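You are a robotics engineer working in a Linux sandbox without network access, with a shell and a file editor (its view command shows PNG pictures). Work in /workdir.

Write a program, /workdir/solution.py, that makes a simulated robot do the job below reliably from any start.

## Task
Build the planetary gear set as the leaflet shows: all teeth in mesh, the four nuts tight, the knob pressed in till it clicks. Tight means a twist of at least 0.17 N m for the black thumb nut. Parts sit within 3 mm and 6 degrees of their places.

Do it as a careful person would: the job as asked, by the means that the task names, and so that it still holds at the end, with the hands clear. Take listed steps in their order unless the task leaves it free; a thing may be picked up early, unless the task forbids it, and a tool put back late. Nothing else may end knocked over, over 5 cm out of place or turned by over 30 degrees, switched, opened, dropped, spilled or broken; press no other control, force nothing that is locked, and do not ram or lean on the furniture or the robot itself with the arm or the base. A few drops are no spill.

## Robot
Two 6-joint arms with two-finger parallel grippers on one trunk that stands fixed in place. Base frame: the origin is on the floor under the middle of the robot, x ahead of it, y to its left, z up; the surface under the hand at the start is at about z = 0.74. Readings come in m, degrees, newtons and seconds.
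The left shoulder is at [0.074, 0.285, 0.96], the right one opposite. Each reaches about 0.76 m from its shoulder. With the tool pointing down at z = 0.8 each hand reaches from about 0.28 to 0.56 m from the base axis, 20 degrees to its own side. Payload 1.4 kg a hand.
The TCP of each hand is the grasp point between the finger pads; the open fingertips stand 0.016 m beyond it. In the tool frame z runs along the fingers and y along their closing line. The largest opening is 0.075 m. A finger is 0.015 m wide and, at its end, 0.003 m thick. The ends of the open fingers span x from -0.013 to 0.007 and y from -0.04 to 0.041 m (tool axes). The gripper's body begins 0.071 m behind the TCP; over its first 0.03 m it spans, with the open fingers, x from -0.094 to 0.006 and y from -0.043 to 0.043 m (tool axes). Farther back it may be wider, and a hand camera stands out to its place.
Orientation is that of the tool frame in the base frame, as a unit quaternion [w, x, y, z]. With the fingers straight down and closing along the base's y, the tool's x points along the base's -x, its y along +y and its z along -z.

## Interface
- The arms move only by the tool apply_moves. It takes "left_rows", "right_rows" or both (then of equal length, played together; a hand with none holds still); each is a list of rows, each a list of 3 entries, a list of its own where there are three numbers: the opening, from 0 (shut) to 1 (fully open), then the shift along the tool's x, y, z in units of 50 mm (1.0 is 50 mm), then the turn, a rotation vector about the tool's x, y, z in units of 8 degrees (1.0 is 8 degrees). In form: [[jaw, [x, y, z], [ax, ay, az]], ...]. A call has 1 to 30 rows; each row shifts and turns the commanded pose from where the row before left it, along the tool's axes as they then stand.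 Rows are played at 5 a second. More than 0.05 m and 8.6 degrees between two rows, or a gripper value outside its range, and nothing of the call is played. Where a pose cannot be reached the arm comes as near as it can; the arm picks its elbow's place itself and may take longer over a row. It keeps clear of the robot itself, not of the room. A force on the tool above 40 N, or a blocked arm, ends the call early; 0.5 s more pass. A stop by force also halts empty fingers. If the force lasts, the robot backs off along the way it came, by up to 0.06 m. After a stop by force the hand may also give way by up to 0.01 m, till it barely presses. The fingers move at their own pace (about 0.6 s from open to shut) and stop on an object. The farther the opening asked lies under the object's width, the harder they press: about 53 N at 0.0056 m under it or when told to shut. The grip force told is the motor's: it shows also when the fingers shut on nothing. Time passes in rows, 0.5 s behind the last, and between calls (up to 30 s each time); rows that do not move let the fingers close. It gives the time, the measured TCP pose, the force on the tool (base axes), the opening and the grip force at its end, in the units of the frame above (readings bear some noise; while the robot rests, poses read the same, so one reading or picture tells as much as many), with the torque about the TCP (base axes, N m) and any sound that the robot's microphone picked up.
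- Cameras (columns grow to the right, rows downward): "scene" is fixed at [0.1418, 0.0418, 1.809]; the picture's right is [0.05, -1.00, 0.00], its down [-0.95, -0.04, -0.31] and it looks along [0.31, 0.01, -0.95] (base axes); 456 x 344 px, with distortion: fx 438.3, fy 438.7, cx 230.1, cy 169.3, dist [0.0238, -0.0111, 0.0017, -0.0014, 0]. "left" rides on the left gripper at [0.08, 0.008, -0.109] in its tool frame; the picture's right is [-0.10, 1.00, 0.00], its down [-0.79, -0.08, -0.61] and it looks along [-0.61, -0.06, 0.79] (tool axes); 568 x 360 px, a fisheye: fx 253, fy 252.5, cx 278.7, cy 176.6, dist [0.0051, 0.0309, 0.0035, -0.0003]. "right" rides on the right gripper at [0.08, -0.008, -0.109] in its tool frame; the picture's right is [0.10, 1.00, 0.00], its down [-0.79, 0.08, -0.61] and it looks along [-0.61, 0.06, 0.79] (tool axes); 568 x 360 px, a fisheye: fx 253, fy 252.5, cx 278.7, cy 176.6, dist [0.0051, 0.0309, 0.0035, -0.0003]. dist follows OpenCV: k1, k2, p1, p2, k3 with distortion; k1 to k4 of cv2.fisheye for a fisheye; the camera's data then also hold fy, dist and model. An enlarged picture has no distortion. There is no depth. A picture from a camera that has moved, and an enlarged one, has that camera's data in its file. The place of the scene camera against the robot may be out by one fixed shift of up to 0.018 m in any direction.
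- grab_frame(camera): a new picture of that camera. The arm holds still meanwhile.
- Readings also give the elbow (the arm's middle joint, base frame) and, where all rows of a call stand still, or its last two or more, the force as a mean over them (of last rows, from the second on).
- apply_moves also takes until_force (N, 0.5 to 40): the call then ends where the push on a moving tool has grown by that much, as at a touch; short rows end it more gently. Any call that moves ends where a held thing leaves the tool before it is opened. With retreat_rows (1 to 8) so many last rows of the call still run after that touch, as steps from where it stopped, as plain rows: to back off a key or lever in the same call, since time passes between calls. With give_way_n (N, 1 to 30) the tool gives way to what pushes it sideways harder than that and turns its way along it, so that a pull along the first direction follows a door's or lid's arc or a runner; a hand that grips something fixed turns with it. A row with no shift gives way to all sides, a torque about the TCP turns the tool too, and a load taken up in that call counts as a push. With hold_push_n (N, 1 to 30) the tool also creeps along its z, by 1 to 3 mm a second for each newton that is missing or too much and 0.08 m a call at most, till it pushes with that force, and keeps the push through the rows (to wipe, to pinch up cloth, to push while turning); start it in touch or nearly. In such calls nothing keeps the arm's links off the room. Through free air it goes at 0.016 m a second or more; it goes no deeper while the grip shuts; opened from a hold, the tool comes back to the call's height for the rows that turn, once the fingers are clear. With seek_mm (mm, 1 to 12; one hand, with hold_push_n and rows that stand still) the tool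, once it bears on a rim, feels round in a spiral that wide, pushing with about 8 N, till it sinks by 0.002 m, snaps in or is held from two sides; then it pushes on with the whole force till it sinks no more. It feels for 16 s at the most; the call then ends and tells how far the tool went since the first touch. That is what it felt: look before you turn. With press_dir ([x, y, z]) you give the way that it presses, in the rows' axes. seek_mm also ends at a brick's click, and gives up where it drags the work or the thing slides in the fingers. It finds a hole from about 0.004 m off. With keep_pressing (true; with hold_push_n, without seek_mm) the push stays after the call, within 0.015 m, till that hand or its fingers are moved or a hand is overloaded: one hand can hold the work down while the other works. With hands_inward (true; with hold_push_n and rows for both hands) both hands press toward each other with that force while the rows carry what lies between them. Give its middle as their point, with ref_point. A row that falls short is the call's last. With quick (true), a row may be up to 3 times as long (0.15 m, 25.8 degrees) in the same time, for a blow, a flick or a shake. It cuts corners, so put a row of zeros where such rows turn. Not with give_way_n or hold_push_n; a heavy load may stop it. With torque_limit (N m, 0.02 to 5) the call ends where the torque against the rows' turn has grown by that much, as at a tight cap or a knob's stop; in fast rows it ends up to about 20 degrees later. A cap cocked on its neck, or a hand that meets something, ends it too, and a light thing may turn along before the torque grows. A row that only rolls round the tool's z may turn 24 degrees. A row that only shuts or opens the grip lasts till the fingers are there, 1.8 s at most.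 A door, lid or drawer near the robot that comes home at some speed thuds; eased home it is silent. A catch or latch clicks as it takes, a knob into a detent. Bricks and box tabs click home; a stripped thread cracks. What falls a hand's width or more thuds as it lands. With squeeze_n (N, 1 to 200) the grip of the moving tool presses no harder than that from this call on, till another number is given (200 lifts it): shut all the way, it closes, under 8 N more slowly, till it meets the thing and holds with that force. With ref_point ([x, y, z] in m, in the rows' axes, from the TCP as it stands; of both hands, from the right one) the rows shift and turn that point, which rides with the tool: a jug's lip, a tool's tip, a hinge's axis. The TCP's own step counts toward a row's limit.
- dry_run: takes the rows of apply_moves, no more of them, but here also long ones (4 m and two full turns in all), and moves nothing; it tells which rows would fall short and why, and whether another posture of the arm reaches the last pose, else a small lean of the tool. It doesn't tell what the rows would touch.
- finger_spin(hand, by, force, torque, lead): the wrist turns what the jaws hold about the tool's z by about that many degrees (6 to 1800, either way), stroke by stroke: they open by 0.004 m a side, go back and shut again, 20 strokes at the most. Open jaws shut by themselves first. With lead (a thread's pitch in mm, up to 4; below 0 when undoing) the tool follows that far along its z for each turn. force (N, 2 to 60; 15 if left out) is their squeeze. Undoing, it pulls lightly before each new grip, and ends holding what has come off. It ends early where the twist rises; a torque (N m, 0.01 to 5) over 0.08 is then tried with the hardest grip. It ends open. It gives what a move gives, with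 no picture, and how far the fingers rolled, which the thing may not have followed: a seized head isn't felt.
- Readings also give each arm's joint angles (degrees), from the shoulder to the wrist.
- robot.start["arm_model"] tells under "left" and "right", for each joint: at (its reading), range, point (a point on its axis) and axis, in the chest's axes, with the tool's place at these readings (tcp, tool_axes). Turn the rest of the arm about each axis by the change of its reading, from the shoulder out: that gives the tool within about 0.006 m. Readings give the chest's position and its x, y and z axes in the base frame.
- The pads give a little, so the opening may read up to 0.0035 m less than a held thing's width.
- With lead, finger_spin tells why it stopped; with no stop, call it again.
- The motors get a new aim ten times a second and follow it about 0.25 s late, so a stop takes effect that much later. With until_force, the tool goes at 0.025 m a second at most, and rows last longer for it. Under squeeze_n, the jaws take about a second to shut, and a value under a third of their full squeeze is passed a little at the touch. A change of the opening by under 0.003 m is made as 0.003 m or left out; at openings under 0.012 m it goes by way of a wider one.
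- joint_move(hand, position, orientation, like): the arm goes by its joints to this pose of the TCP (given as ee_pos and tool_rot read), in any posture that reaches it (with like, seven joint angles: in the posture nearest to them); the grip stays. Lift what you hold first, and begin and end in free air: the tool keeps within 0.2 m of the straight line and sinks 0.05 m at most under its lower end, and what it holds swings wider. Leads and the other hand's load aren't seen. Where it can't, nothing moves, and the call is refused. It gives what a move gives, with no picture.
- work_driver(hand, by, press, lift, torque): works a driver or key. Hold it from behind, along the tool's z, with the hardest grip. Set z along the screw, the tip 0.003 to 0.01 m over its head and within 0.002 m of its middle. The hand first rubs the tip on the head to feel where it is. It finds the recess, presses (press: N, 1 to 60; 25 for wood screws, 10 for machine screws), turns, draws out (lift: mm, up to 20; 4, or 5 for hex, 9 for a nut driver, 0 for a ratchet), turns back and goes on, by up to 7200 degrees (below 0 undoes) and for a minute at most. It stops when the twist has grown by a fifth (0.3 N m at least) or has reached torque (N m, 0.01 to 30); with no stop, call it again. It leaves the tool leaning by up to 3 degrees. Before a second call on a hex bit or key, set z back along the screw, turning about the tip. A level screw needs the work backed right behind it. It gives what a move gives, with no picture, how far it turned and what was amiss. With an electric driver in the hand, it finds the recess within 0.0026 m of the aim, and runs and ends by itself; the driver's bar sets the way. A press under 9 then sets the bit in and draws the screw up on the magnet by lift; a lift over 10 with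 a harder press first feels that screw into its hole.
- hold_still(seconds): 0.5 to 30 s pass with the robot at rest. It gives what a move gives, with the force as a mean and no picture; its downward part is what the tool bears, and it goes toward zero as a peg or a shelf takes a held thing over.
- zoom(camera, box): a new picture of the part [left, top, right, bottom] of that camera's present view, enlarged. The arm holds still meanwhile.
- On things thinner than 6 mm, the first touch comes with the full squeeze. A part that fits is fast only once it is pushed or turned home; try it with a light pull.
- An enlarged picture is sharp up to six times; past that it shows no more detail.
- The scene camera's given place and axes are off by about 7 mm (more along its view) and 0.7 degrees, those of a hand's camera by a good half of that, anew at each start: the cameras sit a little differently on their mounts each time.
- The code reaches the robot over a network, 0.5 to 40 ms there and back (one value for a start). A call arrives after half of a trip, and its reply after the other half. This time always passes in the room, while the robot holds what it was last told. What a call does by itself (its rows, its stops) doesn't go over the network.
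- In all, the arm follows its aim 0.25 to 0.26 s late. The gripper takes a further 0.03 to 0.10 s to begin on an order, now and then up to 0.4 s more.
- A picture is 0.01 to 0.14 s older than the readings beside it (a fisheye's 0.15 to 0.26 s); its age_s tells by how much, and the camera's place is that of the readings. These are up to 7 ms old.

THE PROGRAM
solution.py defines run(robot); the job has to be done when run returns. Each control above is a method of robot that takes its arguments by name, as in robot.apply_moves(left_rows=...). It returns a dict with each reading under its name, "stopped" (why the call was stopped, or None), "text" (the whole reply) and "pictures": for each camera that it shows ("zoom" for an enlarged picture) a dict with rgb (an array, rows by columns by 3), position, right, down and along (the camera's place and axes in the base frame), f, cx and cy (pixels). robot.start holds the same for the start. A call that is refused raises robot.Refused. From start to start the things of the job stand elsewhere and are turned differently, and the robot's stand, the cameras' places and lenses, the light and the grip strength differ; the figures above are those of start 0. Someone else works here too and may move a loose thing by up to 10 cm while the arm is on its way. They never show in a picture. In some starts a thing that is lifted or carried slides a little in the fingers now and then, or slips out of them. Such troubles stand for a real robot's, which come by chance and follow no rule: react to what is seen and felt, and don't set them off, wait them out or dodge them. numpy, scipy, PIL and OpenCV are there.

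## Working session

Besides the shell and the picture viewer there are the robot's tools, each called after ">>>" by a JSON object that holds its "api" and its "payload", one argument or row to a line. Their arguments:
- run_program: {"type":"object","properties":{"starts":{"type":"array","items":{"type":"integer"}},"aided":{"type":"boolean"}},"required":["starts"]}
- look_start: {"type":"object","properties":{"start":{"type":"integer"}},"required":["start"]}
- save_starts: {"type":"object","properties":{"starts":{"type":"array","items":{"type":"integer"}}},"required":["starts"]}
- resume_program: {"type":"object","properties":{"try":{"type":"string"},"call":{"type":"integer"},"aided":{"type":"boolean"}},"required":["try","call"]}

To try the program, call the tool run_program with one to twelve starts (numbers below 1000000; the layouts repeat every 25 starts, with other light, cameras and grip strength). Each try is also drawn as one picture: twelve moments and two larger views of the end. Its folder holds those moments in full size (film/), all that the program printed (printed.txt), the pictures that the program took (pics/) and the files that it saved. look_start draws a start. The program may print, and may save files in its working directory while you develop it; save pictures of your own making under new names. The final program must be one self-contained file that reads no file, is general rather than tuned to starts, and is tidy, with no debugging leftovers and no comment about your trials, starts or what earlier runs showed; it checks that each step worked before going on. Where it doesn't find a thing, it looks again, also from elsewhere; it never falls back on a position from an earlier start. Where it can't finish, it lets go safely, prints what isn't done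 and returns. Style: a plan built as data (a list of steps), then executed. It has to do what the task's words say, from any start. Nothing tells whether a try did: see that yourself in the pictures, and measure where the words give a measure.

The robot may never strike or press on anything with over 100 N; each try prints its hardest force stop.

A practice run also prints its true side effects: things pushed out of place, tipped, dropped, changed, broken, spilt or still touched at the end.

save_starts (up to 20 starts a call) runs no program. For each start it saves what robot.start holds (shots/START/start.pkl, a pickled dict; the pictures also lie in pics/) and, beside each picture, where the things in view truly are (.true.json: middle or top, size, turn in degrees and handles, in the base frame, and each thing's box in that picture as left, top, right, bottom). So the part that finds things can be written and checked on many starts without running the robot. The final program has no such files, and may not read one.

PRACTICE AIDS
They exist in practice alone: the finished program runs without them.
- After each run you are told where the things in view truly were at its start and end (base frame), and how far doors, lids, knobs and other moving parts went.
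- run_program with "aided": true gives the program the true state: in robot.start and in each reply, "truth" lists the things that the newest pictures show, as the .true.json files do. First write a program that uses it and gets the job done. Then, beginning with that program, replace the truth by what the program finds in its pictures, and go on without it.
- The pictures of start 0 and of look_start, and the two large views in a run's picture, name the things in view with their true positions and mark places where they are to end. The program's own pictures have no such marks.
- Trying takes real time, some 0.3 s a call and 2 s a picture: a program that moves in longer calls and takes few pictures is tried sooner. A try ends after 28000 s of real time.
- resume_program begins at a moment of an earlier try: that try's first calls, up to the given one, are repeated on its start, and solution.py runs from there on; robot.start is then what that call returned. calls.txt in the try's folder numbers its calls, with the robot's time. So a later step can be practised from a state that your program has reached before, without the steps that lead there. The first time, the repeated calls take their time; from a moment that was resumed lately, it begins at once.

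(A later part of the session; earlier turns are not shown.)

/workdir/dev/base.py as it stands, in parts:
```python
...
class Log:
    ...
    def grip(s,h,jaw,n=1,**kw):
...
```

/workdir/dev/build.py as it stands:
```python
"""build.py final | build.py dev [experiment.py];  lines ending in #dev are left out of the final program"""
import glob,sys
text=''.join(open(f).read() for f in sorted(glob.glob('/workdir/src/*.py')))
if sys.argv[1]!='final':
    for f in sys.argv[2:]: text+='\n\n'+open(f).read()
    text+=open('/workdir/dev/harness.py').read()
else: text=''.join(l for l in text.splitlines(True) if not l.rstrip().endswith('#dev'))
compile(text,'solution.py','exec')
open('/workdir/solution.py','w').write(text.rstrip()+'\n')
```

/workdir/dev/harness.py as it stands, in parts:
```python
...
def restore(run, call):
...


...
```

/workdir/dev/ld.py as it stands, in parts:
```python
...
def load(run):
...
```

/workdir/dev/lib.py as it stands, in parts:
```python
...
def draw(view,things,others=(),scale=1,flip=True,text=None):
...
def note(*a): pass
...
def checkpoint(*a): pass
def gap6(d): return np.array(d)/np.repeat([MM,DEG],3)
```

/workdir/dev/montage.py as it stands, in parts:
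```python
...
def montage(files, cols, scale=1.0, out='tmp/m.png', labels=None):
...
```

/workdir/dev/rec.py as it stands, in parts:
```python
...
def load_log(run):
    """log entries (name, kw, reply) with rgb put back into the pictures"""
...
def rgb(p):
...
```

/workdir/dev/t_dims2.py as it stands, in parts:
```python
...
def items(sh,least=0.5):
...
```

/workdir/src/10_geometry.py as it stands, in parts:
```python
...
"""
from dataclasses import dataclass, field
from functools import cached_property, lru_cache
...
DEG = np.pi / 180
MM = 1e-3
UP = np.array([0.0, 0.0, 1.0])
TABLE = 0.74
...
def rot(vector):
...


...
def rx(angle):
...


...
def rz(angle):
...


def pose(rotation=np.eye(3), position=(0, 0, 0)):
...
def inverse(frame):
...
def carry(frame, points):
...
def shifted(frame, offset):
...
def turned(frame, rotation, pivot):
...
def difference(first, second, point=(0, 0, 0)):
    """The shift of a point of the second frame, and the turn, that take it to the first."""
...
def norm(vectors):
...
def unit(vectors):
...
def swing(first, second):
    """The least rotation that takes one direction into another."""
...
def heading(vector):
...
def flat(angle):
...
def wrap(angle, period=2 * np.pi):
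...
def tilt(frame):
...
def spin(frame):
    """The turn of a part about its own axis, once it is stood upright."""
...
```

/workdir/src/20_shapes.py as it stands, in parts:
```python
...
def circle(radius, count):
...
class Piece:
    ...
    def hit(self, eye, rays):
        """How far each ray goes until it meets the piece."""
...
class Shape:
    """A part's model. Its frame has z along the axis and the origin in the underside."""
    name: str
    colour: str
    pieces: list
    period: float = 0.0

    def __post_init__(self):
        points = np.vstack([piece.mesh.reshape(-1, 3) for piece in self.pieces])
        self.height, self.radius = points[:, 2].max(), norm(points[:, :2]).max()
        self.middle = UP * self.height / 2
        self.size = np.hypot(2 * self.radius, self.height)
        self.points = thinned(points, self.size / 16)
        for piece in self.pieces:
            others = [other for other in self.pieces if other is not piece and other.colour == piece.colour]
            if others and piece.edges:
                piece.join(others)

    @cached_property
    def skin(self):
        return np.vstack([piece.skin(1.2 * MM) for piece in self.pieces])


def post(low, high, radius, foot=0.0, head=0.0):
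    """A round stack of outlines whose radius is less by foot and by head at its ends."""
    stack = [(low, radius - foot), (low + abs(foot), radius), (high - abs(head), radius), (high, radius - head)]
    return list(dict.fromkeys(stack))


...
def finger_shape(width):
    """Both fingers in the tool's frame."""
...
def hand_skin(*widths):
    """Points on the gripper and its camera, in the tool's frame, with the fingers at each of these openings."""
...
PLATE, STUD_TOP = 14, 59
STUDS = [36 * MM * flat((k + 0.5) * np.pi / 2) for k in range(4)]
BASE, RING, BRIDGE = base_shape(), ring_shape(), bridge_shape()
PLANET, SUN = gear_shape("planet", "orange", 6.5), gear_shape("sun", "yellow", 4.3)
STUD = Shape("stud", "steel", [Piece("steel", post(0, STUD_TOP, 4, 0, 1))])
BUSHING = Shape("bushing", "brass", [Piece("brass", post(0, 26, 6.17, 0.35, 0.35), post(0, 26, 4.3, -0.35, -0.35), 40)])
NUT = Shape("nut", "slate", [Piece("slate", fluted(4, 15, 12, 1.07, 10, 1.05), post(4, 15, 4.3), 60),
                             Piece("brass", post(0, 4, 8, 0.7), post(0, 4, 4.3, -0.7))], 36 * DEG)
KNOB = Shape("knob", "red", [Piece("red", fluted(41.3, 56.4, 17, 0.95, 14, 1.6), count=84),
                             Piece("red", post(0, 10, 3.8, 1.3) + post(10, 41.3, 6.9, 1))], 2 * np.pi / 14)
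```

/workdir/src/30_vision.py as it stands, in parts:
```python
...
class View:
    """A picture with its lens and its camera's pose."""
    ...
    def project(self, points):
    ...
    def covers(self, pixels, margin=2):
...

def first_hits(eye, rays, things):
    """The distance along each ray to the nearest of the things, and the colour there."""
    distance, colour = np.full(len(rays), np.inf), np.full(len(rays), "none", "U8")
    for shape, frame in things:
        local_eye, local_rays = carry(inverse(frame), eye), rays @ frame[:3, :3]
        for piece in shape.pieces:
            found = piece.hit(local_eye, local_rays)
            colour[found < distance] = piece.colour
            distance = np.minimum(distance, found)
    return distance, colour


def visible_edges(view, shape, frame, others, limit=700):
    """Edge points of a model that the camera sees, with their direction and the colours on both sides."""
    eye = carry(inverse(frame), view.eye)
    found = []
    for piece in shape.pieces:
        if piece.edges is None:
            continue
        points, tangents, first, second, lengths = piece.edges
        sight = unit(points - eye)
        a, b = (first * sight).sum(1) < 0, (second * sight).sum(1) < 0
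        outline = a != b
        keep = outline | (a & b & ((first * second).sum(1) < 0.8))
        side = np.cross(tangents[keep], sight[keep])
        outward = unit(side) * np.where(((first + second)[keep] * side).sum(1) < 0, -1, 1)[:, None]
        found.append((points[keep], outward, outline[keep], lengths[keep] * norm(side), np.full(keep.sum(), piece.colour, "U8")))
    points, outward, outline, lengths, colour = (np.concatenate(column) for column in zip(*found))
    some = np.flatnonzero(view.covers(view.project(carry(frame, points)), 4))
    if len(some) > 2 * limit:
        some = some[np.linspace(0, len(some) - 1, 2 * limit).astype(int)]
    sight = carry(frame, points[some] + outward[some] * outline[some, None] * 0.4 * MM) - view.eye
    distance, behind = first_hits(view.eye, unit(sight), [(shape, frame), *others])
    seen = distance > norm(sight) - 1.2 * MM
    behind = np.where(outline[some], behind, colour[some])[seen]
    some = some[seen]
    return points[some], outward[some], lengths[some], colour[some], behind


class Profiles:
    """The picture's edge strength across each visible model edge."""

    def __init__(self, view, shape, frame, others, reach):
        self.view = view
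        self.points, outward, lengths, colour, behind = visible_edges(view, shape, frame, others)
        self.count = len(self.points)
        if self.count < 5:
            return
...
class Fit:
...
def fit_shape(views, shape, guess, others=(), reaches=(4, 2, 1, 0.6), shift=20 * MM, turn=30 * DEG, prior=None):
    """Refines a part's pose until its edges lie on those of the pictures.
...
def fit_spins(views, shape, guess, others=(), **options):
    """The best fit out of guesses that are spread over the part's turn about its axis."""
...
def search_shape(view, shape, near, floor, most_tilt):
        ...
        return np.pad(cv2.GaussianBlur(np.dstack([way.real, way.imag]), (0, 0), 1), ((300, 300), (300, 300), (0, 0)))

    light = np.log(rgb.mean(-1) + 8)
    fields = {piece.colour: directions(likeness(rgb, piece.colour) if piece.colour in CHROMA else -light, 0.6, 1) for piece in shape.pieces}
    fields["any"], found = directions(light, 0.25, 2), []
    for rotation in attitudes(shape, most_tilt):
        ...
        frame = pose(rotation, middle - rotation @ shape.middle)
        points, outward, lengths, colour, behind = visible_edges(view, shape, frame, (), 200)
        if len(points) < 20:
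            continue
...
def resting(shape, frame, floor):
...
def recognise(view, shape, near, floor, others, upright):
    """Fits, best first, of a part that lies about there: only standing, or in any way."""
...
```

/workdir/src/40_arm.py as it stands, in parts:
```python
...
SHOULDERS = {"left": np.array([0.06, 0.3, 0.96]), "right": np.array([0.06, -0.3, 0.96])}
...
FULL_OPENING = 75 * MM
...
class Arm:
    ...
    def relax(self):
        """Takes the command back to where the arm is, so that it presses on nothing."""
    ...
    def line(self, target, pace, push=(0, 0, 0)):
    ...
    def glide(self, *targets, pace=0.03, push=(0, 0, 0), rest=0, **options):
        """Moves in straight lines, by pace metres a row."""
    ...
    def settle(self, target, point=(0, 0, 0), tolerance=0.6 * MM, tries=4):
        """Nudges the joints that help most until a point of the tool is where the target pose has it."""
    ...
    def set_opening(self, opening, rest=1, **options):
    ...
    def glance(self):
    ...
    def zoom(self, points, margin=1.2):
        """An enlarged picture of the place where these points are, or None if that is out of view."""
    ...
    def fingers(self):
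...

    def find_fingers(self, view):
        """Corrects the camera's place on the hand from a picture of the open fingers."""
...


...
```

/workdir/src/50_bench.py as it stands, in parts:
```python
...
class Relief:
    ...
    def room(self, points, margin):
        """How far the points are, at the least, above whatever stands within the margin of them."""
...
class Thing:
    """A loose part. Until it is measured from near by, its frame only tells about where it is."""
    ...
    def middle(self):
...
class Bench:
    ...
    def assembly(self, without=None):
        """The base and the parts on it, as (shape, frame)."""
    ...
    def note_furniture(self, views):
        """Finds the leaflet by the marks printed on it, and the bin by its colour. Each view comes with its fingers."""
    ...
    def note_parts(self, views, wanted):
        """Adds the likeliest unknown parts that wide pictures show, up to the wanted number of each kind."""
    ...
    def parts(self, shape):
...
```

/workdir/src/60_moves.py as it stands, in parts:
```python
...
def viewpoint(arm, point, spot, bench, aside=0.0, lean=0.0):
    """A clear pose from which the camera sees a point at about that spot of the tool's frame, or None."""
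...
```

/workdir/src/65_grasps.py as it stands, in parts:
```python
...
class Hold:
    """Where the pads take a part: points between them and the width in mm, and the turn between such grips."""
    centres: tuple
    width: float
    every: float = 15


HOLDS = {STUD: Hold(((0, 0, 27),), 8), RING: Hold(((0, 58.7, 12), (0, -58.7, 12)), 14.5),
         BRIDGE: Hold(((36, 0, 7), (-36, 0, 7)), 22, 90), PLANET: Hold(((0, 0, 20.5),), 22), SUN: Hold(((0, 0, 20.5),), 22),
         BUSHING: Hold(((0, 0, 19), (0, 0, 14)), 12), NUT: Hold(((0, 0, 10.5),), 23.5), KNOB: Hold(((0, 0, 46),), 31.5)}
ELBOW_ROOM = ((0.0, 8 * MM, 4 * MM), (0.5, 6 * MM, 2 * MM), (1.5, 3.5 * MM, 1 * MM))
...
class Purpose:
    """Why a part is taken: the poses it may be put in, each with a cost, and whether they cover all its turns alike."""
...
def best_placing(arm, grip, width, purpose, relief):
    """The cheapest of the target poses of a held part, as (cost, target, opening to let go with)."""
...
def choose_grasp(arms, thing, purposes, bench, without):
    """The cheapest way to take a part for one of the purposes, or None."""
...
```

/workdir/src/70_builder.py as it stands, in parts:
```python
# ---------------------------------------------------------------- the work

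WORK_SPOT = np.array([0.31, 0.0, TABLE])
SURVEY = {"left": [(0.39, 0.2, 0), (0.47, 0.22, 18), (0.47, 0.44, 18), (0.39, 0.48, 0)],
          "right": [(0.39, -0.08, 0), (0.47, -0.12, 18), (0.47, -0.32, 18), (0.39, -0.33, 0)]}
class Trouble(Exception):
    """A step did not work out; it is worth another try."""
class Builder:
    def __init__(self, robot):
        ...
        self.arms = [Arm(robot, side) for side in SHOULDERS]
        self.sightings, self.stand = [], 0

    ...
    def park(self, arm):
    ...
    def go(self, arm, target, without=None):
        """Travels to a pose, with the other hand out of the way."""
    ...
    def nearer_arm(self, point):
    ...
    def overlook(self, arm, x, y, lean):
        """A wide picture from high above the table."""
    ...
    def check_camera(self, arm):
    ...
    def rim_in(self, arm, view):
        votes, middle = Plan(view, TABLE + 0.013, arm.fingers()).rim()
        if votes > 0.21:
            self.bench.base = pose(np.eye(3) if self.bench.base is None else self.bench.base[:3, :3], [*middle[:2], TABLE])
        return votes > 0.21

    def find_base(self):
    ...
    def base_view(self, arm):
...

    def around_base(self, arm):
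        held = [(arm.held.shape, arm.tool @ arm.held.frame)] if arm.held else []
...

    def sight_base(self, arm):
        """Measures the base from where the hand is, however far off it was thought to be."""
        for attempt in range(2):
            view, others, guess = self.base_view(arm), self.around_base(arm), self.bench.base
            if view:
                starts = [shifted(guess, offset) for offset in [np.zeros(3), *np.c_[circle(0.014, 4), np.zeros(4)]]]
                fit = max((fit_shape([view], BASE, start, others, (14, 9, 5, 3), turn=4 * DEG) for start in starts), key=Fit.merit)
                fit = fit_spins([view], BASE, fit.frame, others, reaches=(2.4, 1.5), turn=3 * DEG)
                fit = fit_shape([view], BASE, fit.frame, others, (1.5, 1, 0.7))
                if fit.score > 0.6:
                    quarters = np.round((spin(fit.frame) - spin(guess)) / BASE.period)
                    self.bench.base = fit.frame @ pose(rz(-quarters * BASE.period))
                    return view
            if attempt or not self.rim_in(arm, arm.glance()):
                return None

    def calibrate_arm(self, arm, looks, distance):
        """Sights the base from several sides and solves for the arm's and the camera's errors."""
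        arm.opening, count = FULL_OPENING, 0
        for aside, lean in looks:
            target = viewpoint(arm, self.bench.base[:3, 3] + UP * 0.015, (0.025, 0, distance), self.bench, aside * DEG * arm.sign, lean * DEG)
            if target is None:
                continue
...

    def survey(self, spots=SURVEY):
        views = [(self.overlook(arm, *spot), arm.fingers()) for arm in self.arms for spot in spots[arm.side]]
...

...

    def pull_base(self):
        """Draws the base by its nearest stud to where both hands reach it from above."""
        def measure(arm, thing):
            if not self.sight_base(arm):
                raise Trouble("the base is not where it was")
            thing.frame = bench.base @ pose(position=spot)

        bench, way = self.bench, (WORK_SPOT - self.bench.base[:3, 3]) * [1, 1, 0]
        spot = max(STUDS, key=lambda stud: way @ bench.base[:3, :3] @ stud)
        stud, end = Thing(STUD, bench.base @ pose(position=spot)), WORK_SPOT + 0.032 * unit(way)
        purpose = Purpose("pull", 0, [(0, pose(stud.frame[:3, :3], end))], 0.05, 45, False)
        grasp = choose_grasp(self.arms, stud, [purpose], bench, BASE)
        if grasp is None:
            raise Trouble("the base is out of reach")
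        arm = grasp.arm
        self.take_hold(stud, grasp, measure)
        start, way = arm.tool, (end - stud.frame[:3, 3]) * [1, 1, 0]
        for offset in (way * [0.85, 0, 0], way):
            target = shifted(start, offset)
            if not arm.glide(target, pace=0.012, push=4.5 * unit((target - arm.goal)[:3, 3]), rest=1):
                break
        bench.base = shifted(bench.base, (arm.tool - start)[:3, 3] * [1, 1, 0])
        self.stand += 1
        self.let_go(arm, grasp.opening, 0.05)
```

```bash
cd /workdir && export OMP_NUM_THREADS=1 OPENBLAS_NUM_THREADS=1 && python - <<'E'
s=open('src/20_shapes.py').read()
s=s.replace('''    @cached_property
    def skin(self):
        return np.vstack([piece.skin(1.2 * MM) for piece in self.pieces])
''','''    @cached_property
    def skin(self):
        return np.vstack([piece.skin(1.2 * MM) for piece in self.pieces])

    def carrying(self, riders):
        """This model with others, given as (shape, frame), fixed to it."""
        loaded = copy(self)
        loaded.riders = riders
        return loaded
''').replace('''    period: float = 0.0
''','''    period: float = 0.0
    riders: tuple = ()
''')
open('src/20_shapes.py','w').write(s)
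s=open('src/10_geometry.py').read()
open('src/10_geometry.py','w').write(s.replace('from dataclasses','from copy import copy\nfrom dataclasses'))

s=open('src/30_vision.py').read()
a=s.index('def first_hits('); b=s.index('class Profiles:')
s=s[:a]+'''def first_hits(eye, rays, things):
    """The distance along each ray to the nearest of the things, and the colour there."""
    distance, colour = np.full(len(rays), np.inf), np.full(len(rays), "none", "U8")
    for shape, frame in things:
        local_eye, local_rays = carry(inverse(frame), eye), rays @ frame[:3, :3]
        for piece in shape.pieces:
            found = piece.hit(local_eye, local_rays)
            colour[found < distance] = piece.colour
            distance = np.minimum(distance, found)
    return distance, colour


def visible_edges(view, shape, frame, others, limit=1400):
    """Edge points of a model that the camera sees, with their direction and the colours on both sides."""
    members, found = [(shape, np.eye(4)), *shape.riders], []
    for member, place in members:
        eye = carry(inverse(frame @ place), view.eye)
        for piece in filter(lambda piece: piece.edges, member.pieces):
            points, tangents, first, second, lengths = piece.edges
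            sight = unit(points - eye)
            a, b = (first * sight).sum(1) < 0, (second * sight).sum(1) < 0
            outline = a != b
            keep = outline | (a & b & ((first * second).sum(1) < 0.8))
            side = np.cross(tangents[keep], sight[keep])
            outward = unit(side) * np.where(((first + second)[keep] * side).sum(1) < 0, -1, 1)[:, None]
            found.append((carry(place, points[keep]), outward @ place[:3, :3].T, outline[keep], lengths[keep] * norm(side),
                          np.full(keep.sum(), piece.colour, "U8")))
    points, outward, outline, lengths, colour = (np.concatenate(column) for column in zip(*found))
    some, limit = np.flatnonzero(view.covers(view.project(carry(frame, points)), 4)), limit + 150 * len(shape.riders)
    if len(some) > limit:
        some = some[np.linspace(0, len(some) - 1, limit).astype(int)]
    sight = carry(frame, points[some] + outward[some] * outline[some, None] * 0.4 * MM) - view.eye
    distance, behind = first_hits(view.eye, unit(sight), [(member, frame @ place) for member, place in members] + list(others))
    seen = distance > norm(sight) - 1.2 * MM
    behind = np.where(outline[some], behind, colour[some])[seen]
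    some = some[seen]
    return points[some], outward[some], lengths[some], colour[some], behind


'''+s[b:]
s=s.replace('frame, (), 200)','frame, (), 400)')
open('src/30_vision.py','w').write(s)

s=open('src/65_grasps.py').read()
s=s.replace('''    """Where the pads take a part: points between them and the width in mm, and the turn between such grips."""
    centres: tuple
    width: float
    every: float = 15
''','''    """Where the pads take a part: points between them and the width in mm, the turn between such grips, and the force."""
    centres: tuple
    width: float
    every: float = 15
    squeeze: float = 200
''')
s=s.replace('BUSHING: Hold(((0, 0, 19), (0, 0, 14)), 12), NUT: Hold(((0, 0, 10.5),), 23.5), KNOB: Hold(((0, 0, 46),), 31.5)}','BUSHING: Hold(((0, 0, 19), (0, 0, 14)), 12.3), NUT: Hold(((0, 0, 10.5),), 23.5), KNOB: Hold(((0, 0, 49),), 33.5)}')
s=s.replace('STUD: Hold(((0, 0, 27),), 8)','STUD: Hold(((0, 0, 30),), 8)')
open('src/65_grasps.py','w').write(s)

s=open('src/70_builder.py').read()
s=s.replace('''# ---------------------------------------------------------------- the work

''','''# ---------------------------------------------------------------- the plan

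@dataclass(frozen=True, eq=False)
class Step:
    """One part of the leaflet: its spot on the base, the heights in mm of its underside when it is home and
    where it meets something on the way down, and what is done to it then."""
    shape: Shape
    spot: np.ndarray
    seat: float
    gates: tuple
    finish: str = "rest"


CENTRE = np.zeros(3)
PLAN = [Step(RING, CENTRE, PLATE, (PLATE + 3,)),
        *(Step(BUSHING, stud, PLATE, (STUD_TOP,)) for stud in STUDS),
        *(Step(PLANET, stud, PLATE, (STUD_TOP, PLATE + 26, PLATE + 16)) for stud in STUDS),
        Step(SUN, CENTRE, PLATE, (PLATE + 12,)),
        Step(BRIDGE, CENTRE, PLATE + 26, (STUD_TOP,)),
        *(Step(NUT, stud, PLATE + 36, (STUD_TOP,), "screw") for stud in STUDS),
        Step(KNOB, CENTRE, PLATE + 14, (PLATE + 36, PLATE + 24), "press")]


# ---------------------------------------------------------------- the work

AXES = np.r_[np.eye(3), -np.eye(3)]
SPARE_SPOTS = [(0.3, 0.19), (0.32, 0.25), (0.26, 0.17), (0.3, 0.47)]
NUDGES = [(0, 0, 0), (1.5, 0, 5), (-1.5, 0, -5), (0, 1.5, 10), (0, -1.5, -10), (3, 0, 15), (-3, 0, 0)]
''')
a=s.index('    def around_base(self, arm):'); b=s.index('    def calibrate_arm(')
s=s[:a]+'''    def sight_base(self, arm):
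        """Measures the base, with all that is on it, from where the hand is, however far off it was thought to be."""
        model, others = BASE.carrying([(step.shape, frame) for step, frame in self.bench.built.items()]), arm.in_view()
        for attempt in range(2):
            view, guess = self.base_view(arm), self.bench.base
            if view:
                fit = fit_shape([view], model, guess, others, (4, 2.4, 1.5, 1, 0.7), turn=3 * DEG)
                if fit.score < 0.85 * self.base_score or np.abs(difference(fit.frame, guess)).max() > 0.015:
                    starts = [shifted(guess, offset) for offset in [np.zeros(3), *np.c_[circle(0.014, 4), np.zeros(4)]]]
                    rough = max((fit_shape([view], model, start, others, (14, 9, 5, 3), turn=4 * DEG) for start in starts), key=Fit.merit)
                    rough = fit_spins([view], model, rough.frame, others, reaches=(2.4, 1.5), turn=3 * DEG)
                    fit = max(fit, fit_shape([view], model, rough.frame, others, (1.5, 1, 0.7)), key=Fit.merit)
                keep("base", view, [(BASE, fit.frame)] + [(a, fit.frame @ b) for a, b in model.riders], fit.score)  #dev
                note("  base", fit.score, gap6(difference(fit.frame, guess)))  #dev
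                if fit.score > 0.5:
                    quarters = np.round(wrap(spin(fit.frame) - spin(guess)) / BASE.period)
                    self.bench.base, self.base_score = fit.frame @ pose(rz(-quarters * BASE.period)), fit.score
                    return view
            if attempt or self.bench.built or not self.rim_in(arm, arm.glance()):
                return None

'''+s[b:]
s=s.replace('self.sightings, self.stand = [], 0','self.sightings, self.stand, self.base_score = [], 0, np.inf')
s=s.replace('''        if votes > 0.21:
''','''        if votes > 0.21:
            self.base_score = np.inf
''')
a=s.index('    def survey(')
s=s[:a]+'''    def pull_base(self):
        """Draws the base by its nearest stud toward where both hands reach it from above."""
        def measure(arm, thing):
            if not self.sight_base(arm):
                raise Trouble("the base is not where it was")
            thing.frame = bench.base @ pose(position=spot)

        bench, way = self.bench, (WORK_SPOT - self.bench.base[:3, 3]) * [1, 1, 0]
        spot = max(STUDS, key=lambda stud: way @ bench.base[:3, :3] @ stud)
        stud, end = Thing(STUD, bench.base @ pose(position=spot)), WORK_SPOT + 0.032 * unit(way)
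        purpose = Purpose("pull", 0, [(0, pose(stud.frame[:3, :3], end))], 0.05, 45, False)
        grasp = choose_grasp(self.arms, stud, [purpose], bench, BASE)
        if grasp is None:
            raise Trouble("the base is out of reach")
        arm = grasp.arm
        self.take_hold(stud, grasp, measure)
        start, way = arm.tool, (end - stud.frame[:3, 3]) * [1, 1, 0]
        for offset in (way * [0.85, 0, 0], way):
            target = shifted(start, offset)
            if not arm.glide(target, pace=0.012, push=4.5 * unit((target - arm.goal)[:3, 3]), rest=1):
                break
        bench.base = shifted(bench.base, (arm.tool - start)[:3, 3] * [1, 1, 0])
        self.stand, self.base_score = self.stand + 1, np.inf
        self.let_go(arm, grasp.opening, 0.05)

    def prepare(self):
        """Gets to know the cameras, the arms and the table, and brings the base within easy reach."""
        for arm in self.arms:
            self.park(arm)
        for arm in self.arms:
            self.check_camera(arm)
        self.find_base()
        first = self.nearer_arm(self.bench.base[:3, 3])
        for arm in sorted(self.arms, key=lambda arm: arm is not first):
            self.calibrate_arm(arm, [(0, 10), (-35, 25), (35, 0)], 0.15)
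        self.survey()
        for _ in range(3):
            if norm((self.bench.base[:3, 3] - WORK_SPOT)[:2]) < 0.04:
                break
            self.pull_base()
            self.calibrate_arm(self.arms[0], [(0, 0), (-50, 20)], 0.12)
            note("pulled", self.bench.base[:3, 3] / MM, spin(self.bench.base) / DEG)  #dev
        self.calibrate_arm(self.arms[0], [(0, 35), (50, 10), (20, -20)], 0.12)
        misses = self.calibrate_arm(self.arms[1], [(0, 0), (-50, 20), (0, 35), (50, 10), (20, -20)], 0.12)
        note("calibrated", gap6(np.sqrt((misses ** 2).mean(0))))  #dev

    # ---- finding parts

    def wanted(self):
        return [step.shape for step in PLAN if step not in self.bench.built]

    def survey(self):
        views = [(self.overlook(arm, *spot), arm.fingers()) for arm in self.arms for spot in SURVEY[arm.side]]
        if not self.bench.surveyed:
            self.bench.note_furniture(views)
        self.bench.note_parts(views, self.wanted())

    def measure(self, arm, thing):
        """Fits a loose part in an enlarged picture from where the hand is. True if it is there."""
        shape, others = thing.shape, self.bench.assembly() + arm.in_view()
        for _ in range(2):
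            view = arm.zoom(thing.middle + AXES * (shape.size / 2 + (5 if thing.measured else 16) * MM), 1.0)
            if view is None:
                return False
            fits = [fit_shape([view], shape, thing.frame, others, (5, 3, 2, 1, 0.6), 6 * MM, 5 * DEG)] if thing.measured else []
            for upright in (True, False):
                if not fits or max(fits, key=Fit.merit).score < 0.58 or (shape is BUSHING and not thing.measured):
                    fits += recognise(view, shape, thing.middle, TABLE + 3 * MM, others, upright)
            fit = max(fits, key=Fit.merit, default=Fit(thing.frame))
            keep(shape.name, view, [(shape, fit.frame)], fit.score)  #dev
            note("  seen", shape.name, fit.score, "tilt", tilt(fit.frame) / DEG, carry(fit.frame, shape.middle) / MM, "moved", (carry(fit.frame, shape.middle) - thing.middle) / MM)  #dev
            if fit.score < 0.48:
                return False
            moved = norm(carry(fit.frame, shape.middle) - thing.middle)
            thing.frame, thing.measured = fit.frame, True
            if tilt(fit.frame) < (5 if shape is BUSHING else 2.5) * DEG:
                thing.frame = turned(fit.frame, swing(fit.frame[:3, 2], UP), thing.middle)
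            if moved < 0.014:
                break
        return True

    def examine(self, thing):
        """Takes a close look at a loose part. If it is not there, forgets it and notes what is around instead."""
        bench, arm, views = self.bench, self.nearer_arm(thing.middle), []
        spot = (0.02, 0, 0.11) if thing.shape.size > 0.08 else (0, 0, 0.07)
        for aside in (0, 40 * DEG * arm.sign):
            arm.opening = FULL_OPENING
            if (target := viewpoint(arm, thing.middle, spot, bench, aside)) is not None:
                self.go(arm, target)
                if self.measure(arm, thing):
                    bench.loose = [other for other in bench.loose if other is thing or norm((other.middle - thing.middle)[:2]) > 9 * MM]
                    return True
                views.append((arm.glance(), arm.fingers()))
        bench.loose.remove(thing)
        bench.empty_spots.append((thing.shape, thing.middle))
        bench.note_parts(views, [thing.shape] * self.wanted().count(thing.shape))
        return False

    def find(self, shape):
        """A measured loose part of this kind."""
        for _ in range(5):
            if not self.bench.parts(shape):
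                self.survey()
            for thing in sorted(self.bench.parts(shape), key=lambda thing: (thing.failures, thing.middle[0] - 0.1 * thing.votes))[:1]:
                if self.examine(thing):
                    return thing
        raise Trouble(f"no {shape.name} was found")

    # ---- taking and letting go

    def take_hold(self, thing, grasp, measure):
        """Closes the fingers on a part, after a last look from just above it."""
        arm, hold = grasp.arm, HOLDS[thing.shape]
        lift = max(0.02, 10 * MM - self.bench.relief().room(carry(thing.frame @ grasp.grip, hand_skin(hold.width * MM)), 3 * MM))
        arm.opening = grasp.opening
        self.go(arm, shifted(thing.frame @ grasp.grip, UP * lift))
        measure(arm, thing)
        tool = thing.frame @ grasp.grip
        arm.glide(shifted(tool, UP * lift * 0.7), tool, pace=0.009, rest=1)
        note("  down", gap6(difference(tool, arm.tool)))  #dev
        arm.settle(tool, UP * 0.01, 0.9 * MM, 2)
        in_hand = inverse(arm.tool) @ thing.frame
        arm.set_opening(0, squeeze_n=hold.squeeze)
        note("  grip", gap6(difference(tool, arm.tool)), "width", arm.width / MM)  #dev
        if abs(arm.width / MM - hold.width + 0.5) > 2.5:
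            self.let_go(arm, grasp.opening, lift)
            raise Trouble(f"the {thing.shape.name} was not gripped")
        arm.held = Thing(thing.shape, shifted(in_hand, [0, -carry(in_hand, grasp.centre)[1], 0]))

    def let_go(self, arm, opening, lift):
        arm.relax()
        arm.set_opening(opening, 2)
        arm.held = None
        arm.glide(shifted(arm.goal, UP * lift), pace=0.01)

    def still_there(self, arm, thing):
        before = thing.frame
        if not self.measure(arm, thing) or np.abs(difference(thing.frame, before, thing.shape.middle) / np.repeat([8 * MM, 8 * DEG], 3)).max() > 1:
            raise Trouble(f"the {thing.shape.name} is not where it was")

    def sight_held(self, arm):
        """Measures how the part sits in the fingers."""
        shape, guess = arm.held.shape, arm.tool @ arm.held.frame
        if abs(arm.width / MM - HOLDS[shape].width) > 3.5:
            raise Trouble(f"the {shape.name} has left the fingers")
        view, others = arm.zoom(carry(guess, shape.points), 1.4), self.bench.assembly() + [arm.fingers()]
        guess = view.frame @ inverse(arm.mount) @ arm.held.frame
        fit = fit_shape([view], shape, guess, others, (3, 2, 1, 0.6), 2 * MM, 3 * DEG)
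        if fit.score < 0.55:
            starts = [turned(guess, rot(arm.tool[:3, 1] * angle * DEG), carry(arm.tool, UP * 0.01)) for angle in (-24, -12, 0, 12, 24)]
            fit = max([fit] + [fit_spins([view], shape, start, others, reaches=(7, 5, 3, 2, 1, 0.6), shift=6 * MM) for start in starts], key=Fit.merit)
        keep("held", view, [(shape, fit.frame)], fit.score)  #dev
        note("  held", fit.score, gap6(np.kron(np.eye(2), arm.tool[:3, :3].T) @ difference(fit.frame, guess, shape.middle)))  #dev
        if fit.score > 0.4:
            arm.held.frame = arm.mount @ inverse(view.frame) @ fit.frame

    def spare_places(self, thing):
        """Where a part can be set down on the bare table for a better grip: standing, or as it lies."""
        relief, shape, standing, lying = self.bench.relief(thing), thing.shape, [], []
        for (x, y), arm in product(SPARE_SPOTS, self.arms):
            point = np.array([x, y * arm.sign, TABLE])
            if relief.room(point[None], round(shape.radius + 0.03, 2)) > -MM and self.nearer_arm(thing.middle) is arm:
                for turn in np.arange(0, 360, 20) * DEG:
                    standing.append((0, pose(rz(turn), point)))
                    frame = resting(shape, shifted(turned(thing.frame, rz(turn), thing.middle), point - thing.middle), TABLE)
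                    lying.append((2 * frame[:3, 2] @ unit(point - SHOULDERS[arm.side] * [1, 1, 0] - UP * TABLE), frame))
        return [Purpose("stand", 4, standing), Purpose("lay", 10, lying, any_turn=False)]

    def put_down(self, arm, purpose):
        """Sets the held part on the table."""
        shape, width = arm.held.shape, HOLDS[arm.held.shape].width * MM
        for lift in (0.03, 0.012):
            _, target, opening = best_placing(arm, inverse(arm.held.frame), width, purpose, self.bench.relief())
            self.go(arm, None if target is None else shifted(target, UP * lift) @ inverse(arm.held.frame))
            self.sight_held(arm)
        arm.glide(shifted(target, -UP * 1.5 * MM) @ inverse(arm.held.frame), pace=0.005, rest=1)
        thing = Thing(shape, resting(shape, arm.tool @ arm.held.frame, TABLE), measured=True)
        self.let_go(arm, opening, 0.03)
        self.bench.loose.append(thing)
        return thing

    def fetch(self, step):
        """Takes a part for this step, setting it down for a new grip where need be. Returns the arm that has it."""
        thing = self.find(step.shape)
        for _ in range(4):
            purposes, thing.failures = [self.fitting(step)] + self.spare_places(thing), thing.failures + 1
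            if thing.shape is BUSHING and thing.frame[:3, 2] @ (unit(thing.middle - SHOULDERS[self.nearer_arm(thing.middle).side])) > 0:
                thing.frame = thing.frame @ pose(rx(np.pi), 2 * BUSHING.middle)
            grasp = choose_grasp(self.arms, thing, purposes, self.bench, thing)
            if grasp is None:
                break
            arm = grasp.arm
            note(" grasp", arm.side, grasp.purpose.name, "lean", np.arccos(-(thing.frame @ grasp.grip)[2, 2]) / DEG, "in part", np.arccos(-grasp.grip[2, 2]) / DEG, "open", grasp.opening / MM)  #dev
            self.take_hold(thing, grasp, self.still_there)
            self.bench.loose.remove(thing)
            arm.glide(shifted(arm.goal, UP * 0.025), pace=0.008)
            if grasp.purpose is purposes[0]:
                return arm
            thing = self.put_down(arm, grasp.purpose)
            if not self.examine(thing):
                break
        raise Trouble(f"there is no good grip on the {step.shape.name}")

    # ---- fitting parts

    def meshing_turn(self, step):
        """The turn on the base at which a gear's teeth fall into the gaps of those that are there."""
        built = [(other.shape, frame) for other, frame in self.bench.built.items()]
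        if step.shape is PLANET:
            ring, way = built[0][1], heading(step.spot)
            return way + 3 * wrap(spin(ring) - way, RING.period) + ring[:3, 3] @ flat(way + np.pi / 2) / (18 * MM)
        turns = np.array([2 * heading(frame[:3, 3]) - spin(frame) for shape, frame in built if shape is PLANET]) + SUN.period / 2
        return np.angle(np.exp(12j * turns).sum()) / 12

    def fitting(self, step):
        """The poses in which a step's part is home."""
        if step.shape in (PLANET, SUN):
            turns = self.meshing_turn(step) + np.arange(12) * step.shape.period
        else:
            turns = np.arange(45, 405, 90 if step.shape is BRIDGE else 15) * DEG
        seats = [(0, self.bench.base @ pose(rz(turn), step.spot + UP * step.seat * MM)) for turn in turns]
        return Purpose("fit", 0, seats, (step.gates[0] - step.seat + 8) * MM, 0 if step.finish == "screw" else 90, step.shape is not BRIDGE)

    def line_up(self, arm, step):
        """Brings the held part just above its first gate, by sight. Returns its pose when home, and the opening to let go with."""
        purpose, width = self.fitting(step), HOLDS[step.shape].width * MM
        _, seat, opening = best_placing(arm, inverse(arm.held.frame), width, purpose, self.bench.relief())
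        if seat is None:
            raise Trouble(f"the {step.shape.name} sits badly in the fingers")
        place, above = inverse(self.bench.base) @ seat, pose(position=UP * (purpose.lift - 4 * MM))
        self.go(arm, shifted(seat @ above, UP * 2 * MM) @ inverse(arm.held.frame))
        for attempt in range(5):
            if not self.sight_base(arm):
                raise Trouble("the base is not where it was")
            if attempt < 2:
                self.sight_held(arm)
            seat = self.bench.base @ place
            if step.shape not in (PLANET, SUN, BRIDGE):
                seat = seat @ pose(rz(spin(inverse(seat) @ arm.tool @ arm.held.frame)))
            miss = difference(seat @ above, arm.tool @ arm.held.frame)
            note(" miss", gap6(miss))  #dev
            if norm(miss[:2]) < (0.6 + 0.15 * attempt) * MM and norm(miss[3:]) < (1 + 0.25 * attempt) * DEG:
                break
            target = seat @ above @ inverse(arm.held.frame)
            if np.abs(miss / np.repeat([4 * MM, 2.5 * DEG], 3)).max() > 1:
                arm.glide(target, pace=0.004, rest=1)
            arm.settle(target, arm.held.frame[:3, 3], 0.4 * MM, 2)
        return seat, opening

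    def lower(self, arm, step, seat):
        """Lets the held part down gate by gate, feeling for the way in where it stops. True once it is down."""
        def height():
            return (arm.tool @ arm.held.frame - seat)[2, 3]

        def at(level, nudge=(0, 0, 0)):
            offset = rz(heading(arm.tool[:3, 0])) @ [nudge[0] * MM, nudge[1] * MM, level]
            return shifted(seat @ pose(rz(nudge[2] * DEG * (step.shape in (PLANET, SUN)))), offset) @ inverse(arm.held.frame)

        last = {"rest": step.seat, "screw": step.gates[0] - 1.5, "press": step.gates[-1] - 3}[step.finish]
        for level in sorted({(max(gate - 7, last) - step.seat) * MM for gate in (*step.gates, 0)}, reverse=True):
            arm.glide(at(level - 1 * MM), pace=0.004, rest=1)
            note(" lower", level / MM, "at", height() / MM, gap6(difference(arm.tool @ arm.held.frame, seat))[[0, 1, 3, 4, 5]], arm.reply[f"{arm.side}_contact_force"])  #dev
            for nudge in NUDGES:
                if (stuck := height()) < level + 2 * MM:
                    break
                if any(nudge):
                    arm.play(arm.line(at(stuck + 2.5 * MM), 0.004) + arm.line(at(stuck + 2.5 * MM, nudge), 0.002), 1)
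                arm.glide(at(stuck - 2 * MM, nudge), pace=0.002, push=(0, 0, -4), rest=1)
                note("  nudge", nudge, "at", height() / MM, gap6(difference(arm.tool @ arm.held.frame, seat))[[0, 1, 3, 4, 5]])  #dev
                if height() < stuck - 2.5 * MM:
                    arm.glide(at(level - 1 * MM), pace=0.004, rest=1)
            if height() > level + 2 * MM:
                return False
        return True

    def inspect(self, arm, step, frame):
        """Looks how a part that was let go sits on the base, and notes how the gears stand. Returns its frame there, if it is seen."""
        bench = self.bench
        if not (wide := self.sight_base(arm)):
            return None
        guess, others = bench.base @ frame, bench.assembly() + [arm.fingers()]
        view, play = arm.zoom(carry(guess, step.shape.points), 1.6), 1.5 if step.shape is RING else 0.4
        starts = [shifted(guess, UP * rise * MM) for rise in np.arange(0, step.gates[0] - step.seat + 3, 4)]
        options = dict(shift=np.array([play, play, 10]) * MM, turn=np.array([2, 2, 20]) * DEG)
        fit = max((fit_shape([view], step.shape, start, others, (3, 2, 1), **options) for start in starts), key=Fit.merit)
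        fit = fit_spins([view], step.shape, fit.frame, others, reaches=(2, 1, 0.6), **options) if step.shape in (RING, PLANET, SUN, NUT, KNOB) else fit
        keep("placed", view, [(step.shape, fit.frame)], fit.score)  #dev
        note(" placed", fit.score, gap6(difference(inverse(bench.base) @ fit.frame, frame)))  #dev
        if step.shape is PLANET:
            for other in [other for other in bench.built if other.shape in (RING, PLANET)]:
                around = bench.assembly(other) + [(step.shape, fit.frame), arm.fingers()]
                gear = fit_spins([wide], other.shape, bench.base @ bench.built[other], around, reaches=(2, 1, 0.7), shift=0.7 * MM, turn=np.array([0.3, 0.3, 20]) * DEG)
                note("  gear", gear.score, gap6(difference(inverse(bench.base) @ gear.frame, bench.built[other])))  #dev
                if gear.score > 0.4:
                    local = inverse(bench.base) @ gear.frame
                    bench.built[other] = pose(rz(spin(local)), [*local[:2, 3], PLATE * MM] if other.shape is RING else bench.built[other][:3, 3])
        return inverse(bench.base) @ fit.frame if fit.score > 0.45 else None

    def fit_part(self, step):
        arm = self.fetch(step)
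        seat, opening = self.line_up(arm, step)
        if not self.lower(arm, step, seat):
            raise Trouble(f"the {step.shape.name} does not go in")
        if step.finish != "rest":
            self.last = arm, seat, opening  #dev
            checkpoint(self)  #dev
            raise KeyboardInterrupt  #dev
        home = pose(rz(spin(inverse(self.bench.base) @ arm.tool @ arm.held.frame)), step.spot + UP * step.seat * MM)
        self.let_go(arm, opening, 0.05)
        arm.set_opening(FULL_OPENING, 3)
        found = self.inspect(arm, step, home)
        if found is None or abs(found[2, 3] - home[2, 3]) > 2 * MM:
            raise Trouble(f"the {step.shape.name} is not home")
        self.bench.built[step] = pose(rz(spin(found)), [*found[:2, 3], home[2, 3]] if step.shape is RING else home[:3, 3])


'''
open('src/70_builder.py','w').write(s)
s=open('src/40_arm.py').read()
s=s.replace('''    def find_fingers(self''','''    def in_view(self):
        """What the hand itself puts before its camera."""
        return [self.fingers()] + ([(self.held.shape, self.tool @ self.held.frame)] if self.held else [])

    def find_fingers(self''')
open('src/40_arm.py','w').write(s)
E
cat > exp/e4.py <<'E'
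RESUME = None
def experiment(robot):
    if RESUME: b = restore(*RESUME)
    else:
        b = Builder(robot); b.prepare(); checkpoint(b)
    for step in PLAN:
        if step not in b.bench.built:
            note("STEP", PLAN.index(step), step.shape.name)
            b.fit_part(step); checkpoint(b)
E
python dev/build.py dev exp/e4.py
```

```text
(no output)
```

>>> {"api": "run_program", "payload": {
  "starts": [0,2]
}}

```text
start 0: the program ran to its end; ended at 190 s after 114 calls; force stops 0; side effects: none; picture: runs/015_start0/film.png
truly, at the start (base frame, m): gear base middle [0.513, -0.01, 0.769], turned -9.0 degrees; ring gear middle [0.421, 0.398, 0.754], turned -142.0 degrees; sun gear middle [0.508, 0.169, 0.758], turned 133.0 degrees; cross bridge middle [0.527, 0.249, 0.751], turned 91.0 degrees; brass bushing middle [0.497, -0.128, 0.759], turned 106.0 degrees; planet gear middle [0.555, -0.162, 0.758], turned -90.0 degrees; brass bushing middle [0.598, -0.144, 0.753], turned 33.0 degrees; planet gear middle [0.582, -0.223, 0.758], turned -21.0 degrees; brass bushing middle [0.524, -0.392, 0.759], turned -174.0 degrees; planet gear middle [0.586, -0.298, 0.758], turned -154.0 degrees; brass bushing middle [0.479, -0.219, 0.759], turned 120.0 degrees; planet gear middle [0.569, -0.369, 0.758], turned 11.0 degrees; black thumb nut middle [0.459, -0.157, 0.753], turned 65.0 degrees; black thumb nut middle [0.444, -0.276, 0.753], turned 93.0 degrees; black thumb nut middle [0.497, -0.271, 0.753], turned -51.0 degrees; black thumb nut middle [0.481, -0.429, 0.75], turned 123.0 degrees
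truly, at the end (base frame, m): gear base middle [0.317, -0.008, 0.769], turned -63.0 degrees; ring gear middle [0.317, -0.008, 0.762], turned 153.0 degrees; sun gear middle [0.508, 0.169, 0.758], turned 133.0 degrees; cross bridge middle [0.527, 0.249, 0.751], turned 91.0 degrees; brass bushing middle [0.485, -0.135, 0.759], turned 109.0 degrees; planet gear middle [0.545, -0.167, 0.758], turned -88.0 degrees; brass bushing middle [0.598, -0.144, 0.753], turned 33.0 degrees; planet gear middle [0.574, -0.227, 0.758], turned -18.0 degrees; brass bushing middle [0.523, -0.399, 0.759], turned -171.0 degrees; planet gear middle [0.581, -0.302, 0.758], turned -151.0 degrees; brass bushing middle [0.471, -0.227, 0.759], turned 123.0 degrees; planet gear middle [0.567, -0.374, 0.758], turned 14.0 degrees; black thumb nut middle [0.448, -0.166, 0.753], turned 67.0 degrees; black thumb nut middle [0.438, -0.286, 0.753], turned 96.0 degrees; black thumb nut middle [0.491, -0.278, 0.753], turned -48.0 degrees; black thumb nut middle [0.482, -0.437, 0.75], turned 121.0 degrees
Traceback (most recent call last):
  File "solution.py", line 1810, in run
    _main(rec)
    ~~~~~^^^^^
  File "solution.py", line 1735, in experiment
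    b.fit_part(step); checkpoint(b)
    ~~~~~~~~~~^^^^^^
  File "solution.py", line 1719, in fit_part
    raise Trouble(f"the {step.shape.name} is not home")
<run_path>.Trouble: the ring is not home

calls 115 wall 199 cpu 42

start 2: the program ran to its end; ended at 171 s after 91 calls; force stops 0; side effects: gears ring is still touched; picture: runs/015_start2/film.png
truly, at the start (base frame, m): gear base middle [0.484, 0.109, 0.769], turned -88.0 degrees; ring gear middle [0.481, 0.494, 0.754], turned -33.0 degrees; sun gear middle [0.439, 0.279, 0.758], turned 105.0 degrees; cross bridge middle [0.575, 0.303, 0.751], turned -154.0 degrees; brass bushing middle [0.431, -0.111, 0.759], turned 156.0 degrees; planet gear middle [0.532, -0.021, 0.758], turned -1.0 degrees; brass bushing middle [0.492, -0.305, 0.759], turned -74.0 degrees; planet gear middle [0.512, -0.1, 0.758], turned -78.0 degrees; brass bushing middle [0.428, -0.158, 0.759], turned -79.0 degrees; planet gear middle [0.555, -0.206, 0.758], turned -68.0 degrees; brass bushing middle [0.491, -0.278, 0.759], turned -90.0 degrees; planet gear middle [0.545, -0.311, 0.758], turned 118.0 degrees; black thumb nut middle [0.565, -0.07, 0.753], turned -143.0 degrees; black thumb nut middle [0.434, -0.041, 0.753], turned -70.0 degrees; black thumb nut middle [0.442, -0.231, 0.753], turned -145.0 degrees; black thumb nut middle [0.451, -0.284, 0.753], turned 86.0 degrees
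truly, at the end (base frame, m): gear base middle [0.307, 0.015, 0.769], turned -85.0 degrees; ring gear middle [0.304, 0.007, 0.768], turned -132.0 degrees; sun gear middle [0.439, 0.279, 0.758], turned 105.0 degrees; cross bridge middle [0.575, 0.303, 0.751], turned -154.0 degrees; brass bushing middle [0.431, -0.111, 0.759], turned 156.0 degrees; planet gear middle [0.532, -0.021, 0.758], turned -1.0 degrees; brass bushing middle [0.492, -0.305, 0.759], turned -74.0 degrees; planet gear middle [0.512, -0.1, 0.758], turned -78.0 degrees; brass bushing middle [0.428, -0.158, 0.759], turned -79.0 degrees; planet gear middle [0.555, -0.206, 0.758], turned -68.0 degrees; brass bushing middle [0.491, -0.278, 0.759], turned -90.0 degrees; planet gear middle [0.545, -0.311, 0.758], turned 118.0 degrees; black thumb nut middle [0.565, -0.07, 0.753], turned -143.0 degrees; black thumb nut middle [0.434, -0.041, 0.753], turned -70.0 degrees; black thumb nut middle [0.442, -0.231, 0.753], turned -145.0 degrees; black thumb nut middle [0.451, -0.284, 0.753], turned 86.0 degrees
Traceback (most recent call last):
  File "solution.py", line 1810, in run
    _main(rec)
    ~~~~~^^^^^
  File "solution.py", line 1735, in experiment
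    b.fit_part(step); checkpoint(b)
    ~~~~~~~~~~^^^^^^
  File "solution.py", line 1707, in fit_part
    seat, opening = self.line_up(arm, step)
                    ~~~~~~~~~~~~^^^^^^^^^^^
  File "solution.py", line 1640, in line_up
    raise Trouble("the base is not where it was")
<run_path>.Trouble: the base is not where it was

calls 92 wall 169 cpu 38
```

```bash
cd /workdir && export OMP_NUM_THREADS=1 OPENBLAS_NUM_THREADS=1 && cat > dev/fits.py <<'E'
"""fits.py run first last [tag] [cols] : montage of the kept fits"""
from rec import *
def load_fits(run):
    d=glob.glob(f'/workdir/runs/{run}*')[0]; log=load_log(d); out=[]
    for i,tag,number,frame,things,score in pickle.load(open(d+'/fits.pkl','rb')):
        p=list(log[number][2]['pictures'].values())[0]; out.append((i,tag,p,frame,[(globals()[n.upper()] if n!='fingers' else finger_shape(.075),f) for n,f in things],score))
    return log,out
if __name__=='__main__':
    log,F=load_fits(sys.argv[1]); ims=[]; tag=sys.argv[4] if len(sys.argv)>4 else ''
    for i,t,p,frame,things,score in F:
        if int(sys.argv[2])<=i<=int(sys.argv[3]) and (tag in ('','all') or t in tag.split(',')): ims.append(draw(View(rgb(p),frame),things,text=f'{i} {t} {score:.2f}'))
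    cols=int(sys.argv[5]) if len(sys.argv)>5 else min(len(ims),4 if len(ims)>6 else 3); montage(ims,cols,min(1,1800/568/cols),'/workdir/tmp/m.png')
E
cat runs/015_start0/notes.txt | tail -32; echo; tail -22 runs/015_start2/notes.txt; cd dev; python fits.py 015_start0 84 200
```

```text
63   base 0.86 [1.4 -1.3 1.1 -0.6 0.3 0.1]
65   base 0.93 [1.2 3.5 -0.9 0.4 0.1 0.2]
67   base 0.82 [-0.6 -1.3 0.9 -0.0 0.1 -0.5]
70   base 0.91 [-1.5 -2.9 -0.5 0.2 0.2 0.4]
72   base 0.91 [2.2 2.0 1.6 0.3 -0.3 -0.3]
74   base 0.85 [1.0 1.3 1.1 -0.0 -0.1 -0.3]
76   base 0.92 [0.9 -3.5 -1.2 -0.0 0.7 0.3]
78   base 0.93 [-1.4 0.7 -0.0 0.1 -0.2 -0.1]
78 calibrated [0.8 1.2 0.5 0.2 0.2 0.2]
78 CHECKPOINT 0 built
78 STEP 0 ring
81   seen ring 0.72 tilt 1.11 [410.8 404.2 753.8] moved [-0.7 -2.4 0.8]
81  grasp left fit lean 0.00 in part 0.00 open 30.50
83   seen ring 0.73 tilt 1.01 [409.6 405.6 753.0] moved [-1.1 1.4 -0.8]
84   down [0.8 -0.8 1.3 0.2 -0.1 0.1]
87   grip [-0.1 -1.2 1.1 -0.4 -0.2 0.3] width 13.70
90   base 0.48 [-0.7 3.3 -5.5 4.9 -2.3 0.3]
92   base 0.69 [1.9 0.1 -0.1 0.5 -0.3 -0.1]
93   held 0.65 [-2.7 -1.3 -0.8 -0.3 0.6 -2.0]
93  miss [-3.6 3.7 -0.0 -0.3 -0.2 -0.0]
96   base 0.70 [-1.1 1.3 0.5 0.1 0.1 -0.2]
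97   held 0.67 [-0.1 -0.0 -0.1 0.1 0.0 -0.1]
97  miss [-0.8 1.3 0.5 -0.1 -0.2 -0.0]
100   base 0.70 [1.2 -1.0 0.0 -0.3 -0.2 0.2]
100  miss [1.2 -1.7 0.2 -0.5 -0.6 -0.0]
103   base 0.72 [0.0 -0.5 0.1 -0.1 -0.0 0.0]
103  miss [0.8 -1.4 0.1 -0.3 -0.5 -0.0]
106   base 0.70 [-0.2 -0.4 0.0 0.4 -0.0 0.0]
106  miss [0.2 0.2 0.1 0.5 -0.4 -0.0]
107  lower 0.00 at 0.75 [-0.3 1.0 0.0 0.1 0.3] [-1.2, 0.0, 2.7]
112   base 0.49 [0.7 1.3 -0.1 0.0 0.6 0.0]
114   base 0.48 [-0.3 4.4 0.1 -0.1 0.5 0.0]

50   grip [1.5 -0.6 0.4 -0.1 -0.3 0.2] width 7.30
57   base 0.82 [6.4 0.7 1.0 -0.5 -0.0 3.0]
59   base 0.79 [-0.7 -1.6 -0.2 -0.2 0.0 -0.0]
59 pulled [312.9 11.7 741.4] 5.13
61   base 0.85 [1.2 -2.8 0.9 -0.3 0.4 -0.1]
63   base 0.94 [1.6 3.8 0.5 -0.1 -0.2 0.2]
65   base 0.81 [-1.3 -0.8 0.7 0.0 0.0 -0.0]
68   base 0.88 [-2.2 -2.3 -1.5 -0.2 0.2 0.5]
70   base 0.89 [1.7 2.1 -0.2 0.5 -0.2 -0.5]
72   base 0.85 [0.8 1.4 -0.1 -0.1 0.1 0.5]
74   base 0.91 [1.3 -3.7 0.0 -0.1 0.4 -0.4]
76   base 0.91 [-2.2 -0.4 0.1 -0.0 -0.1 0.1]
76 calibrated [0.8 1.1 0.9 0.2 0.2 0.2]
76 CHECKPOINT 0 built
76 STEP 0 ring
79   seen ring 0.74 tilt 1.45 [482.0 500.1 754.1] moved [-1.2 3.6 1.1]
79  grasp left fit lean 0.00 in part 0.00 open 30.50
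81   seen ring 0.74 tilt 1.49 [481.2 499.6 753.1] moved [-0.8 -0.5 -1.0]
82   down [0.1 0.4 1.8 0.4 0.2 -0.4]
85   grip [3.1 1.9 3.1 0.3 -0.4 -0.5] width 14.10
89   base 0.47 [-3.8 -5.4 -6.8 2.5 -3.8 83.0]
91   base 0.46 [-3.9 -0.7 -6.8 2.9 -3.8 80.2]
```

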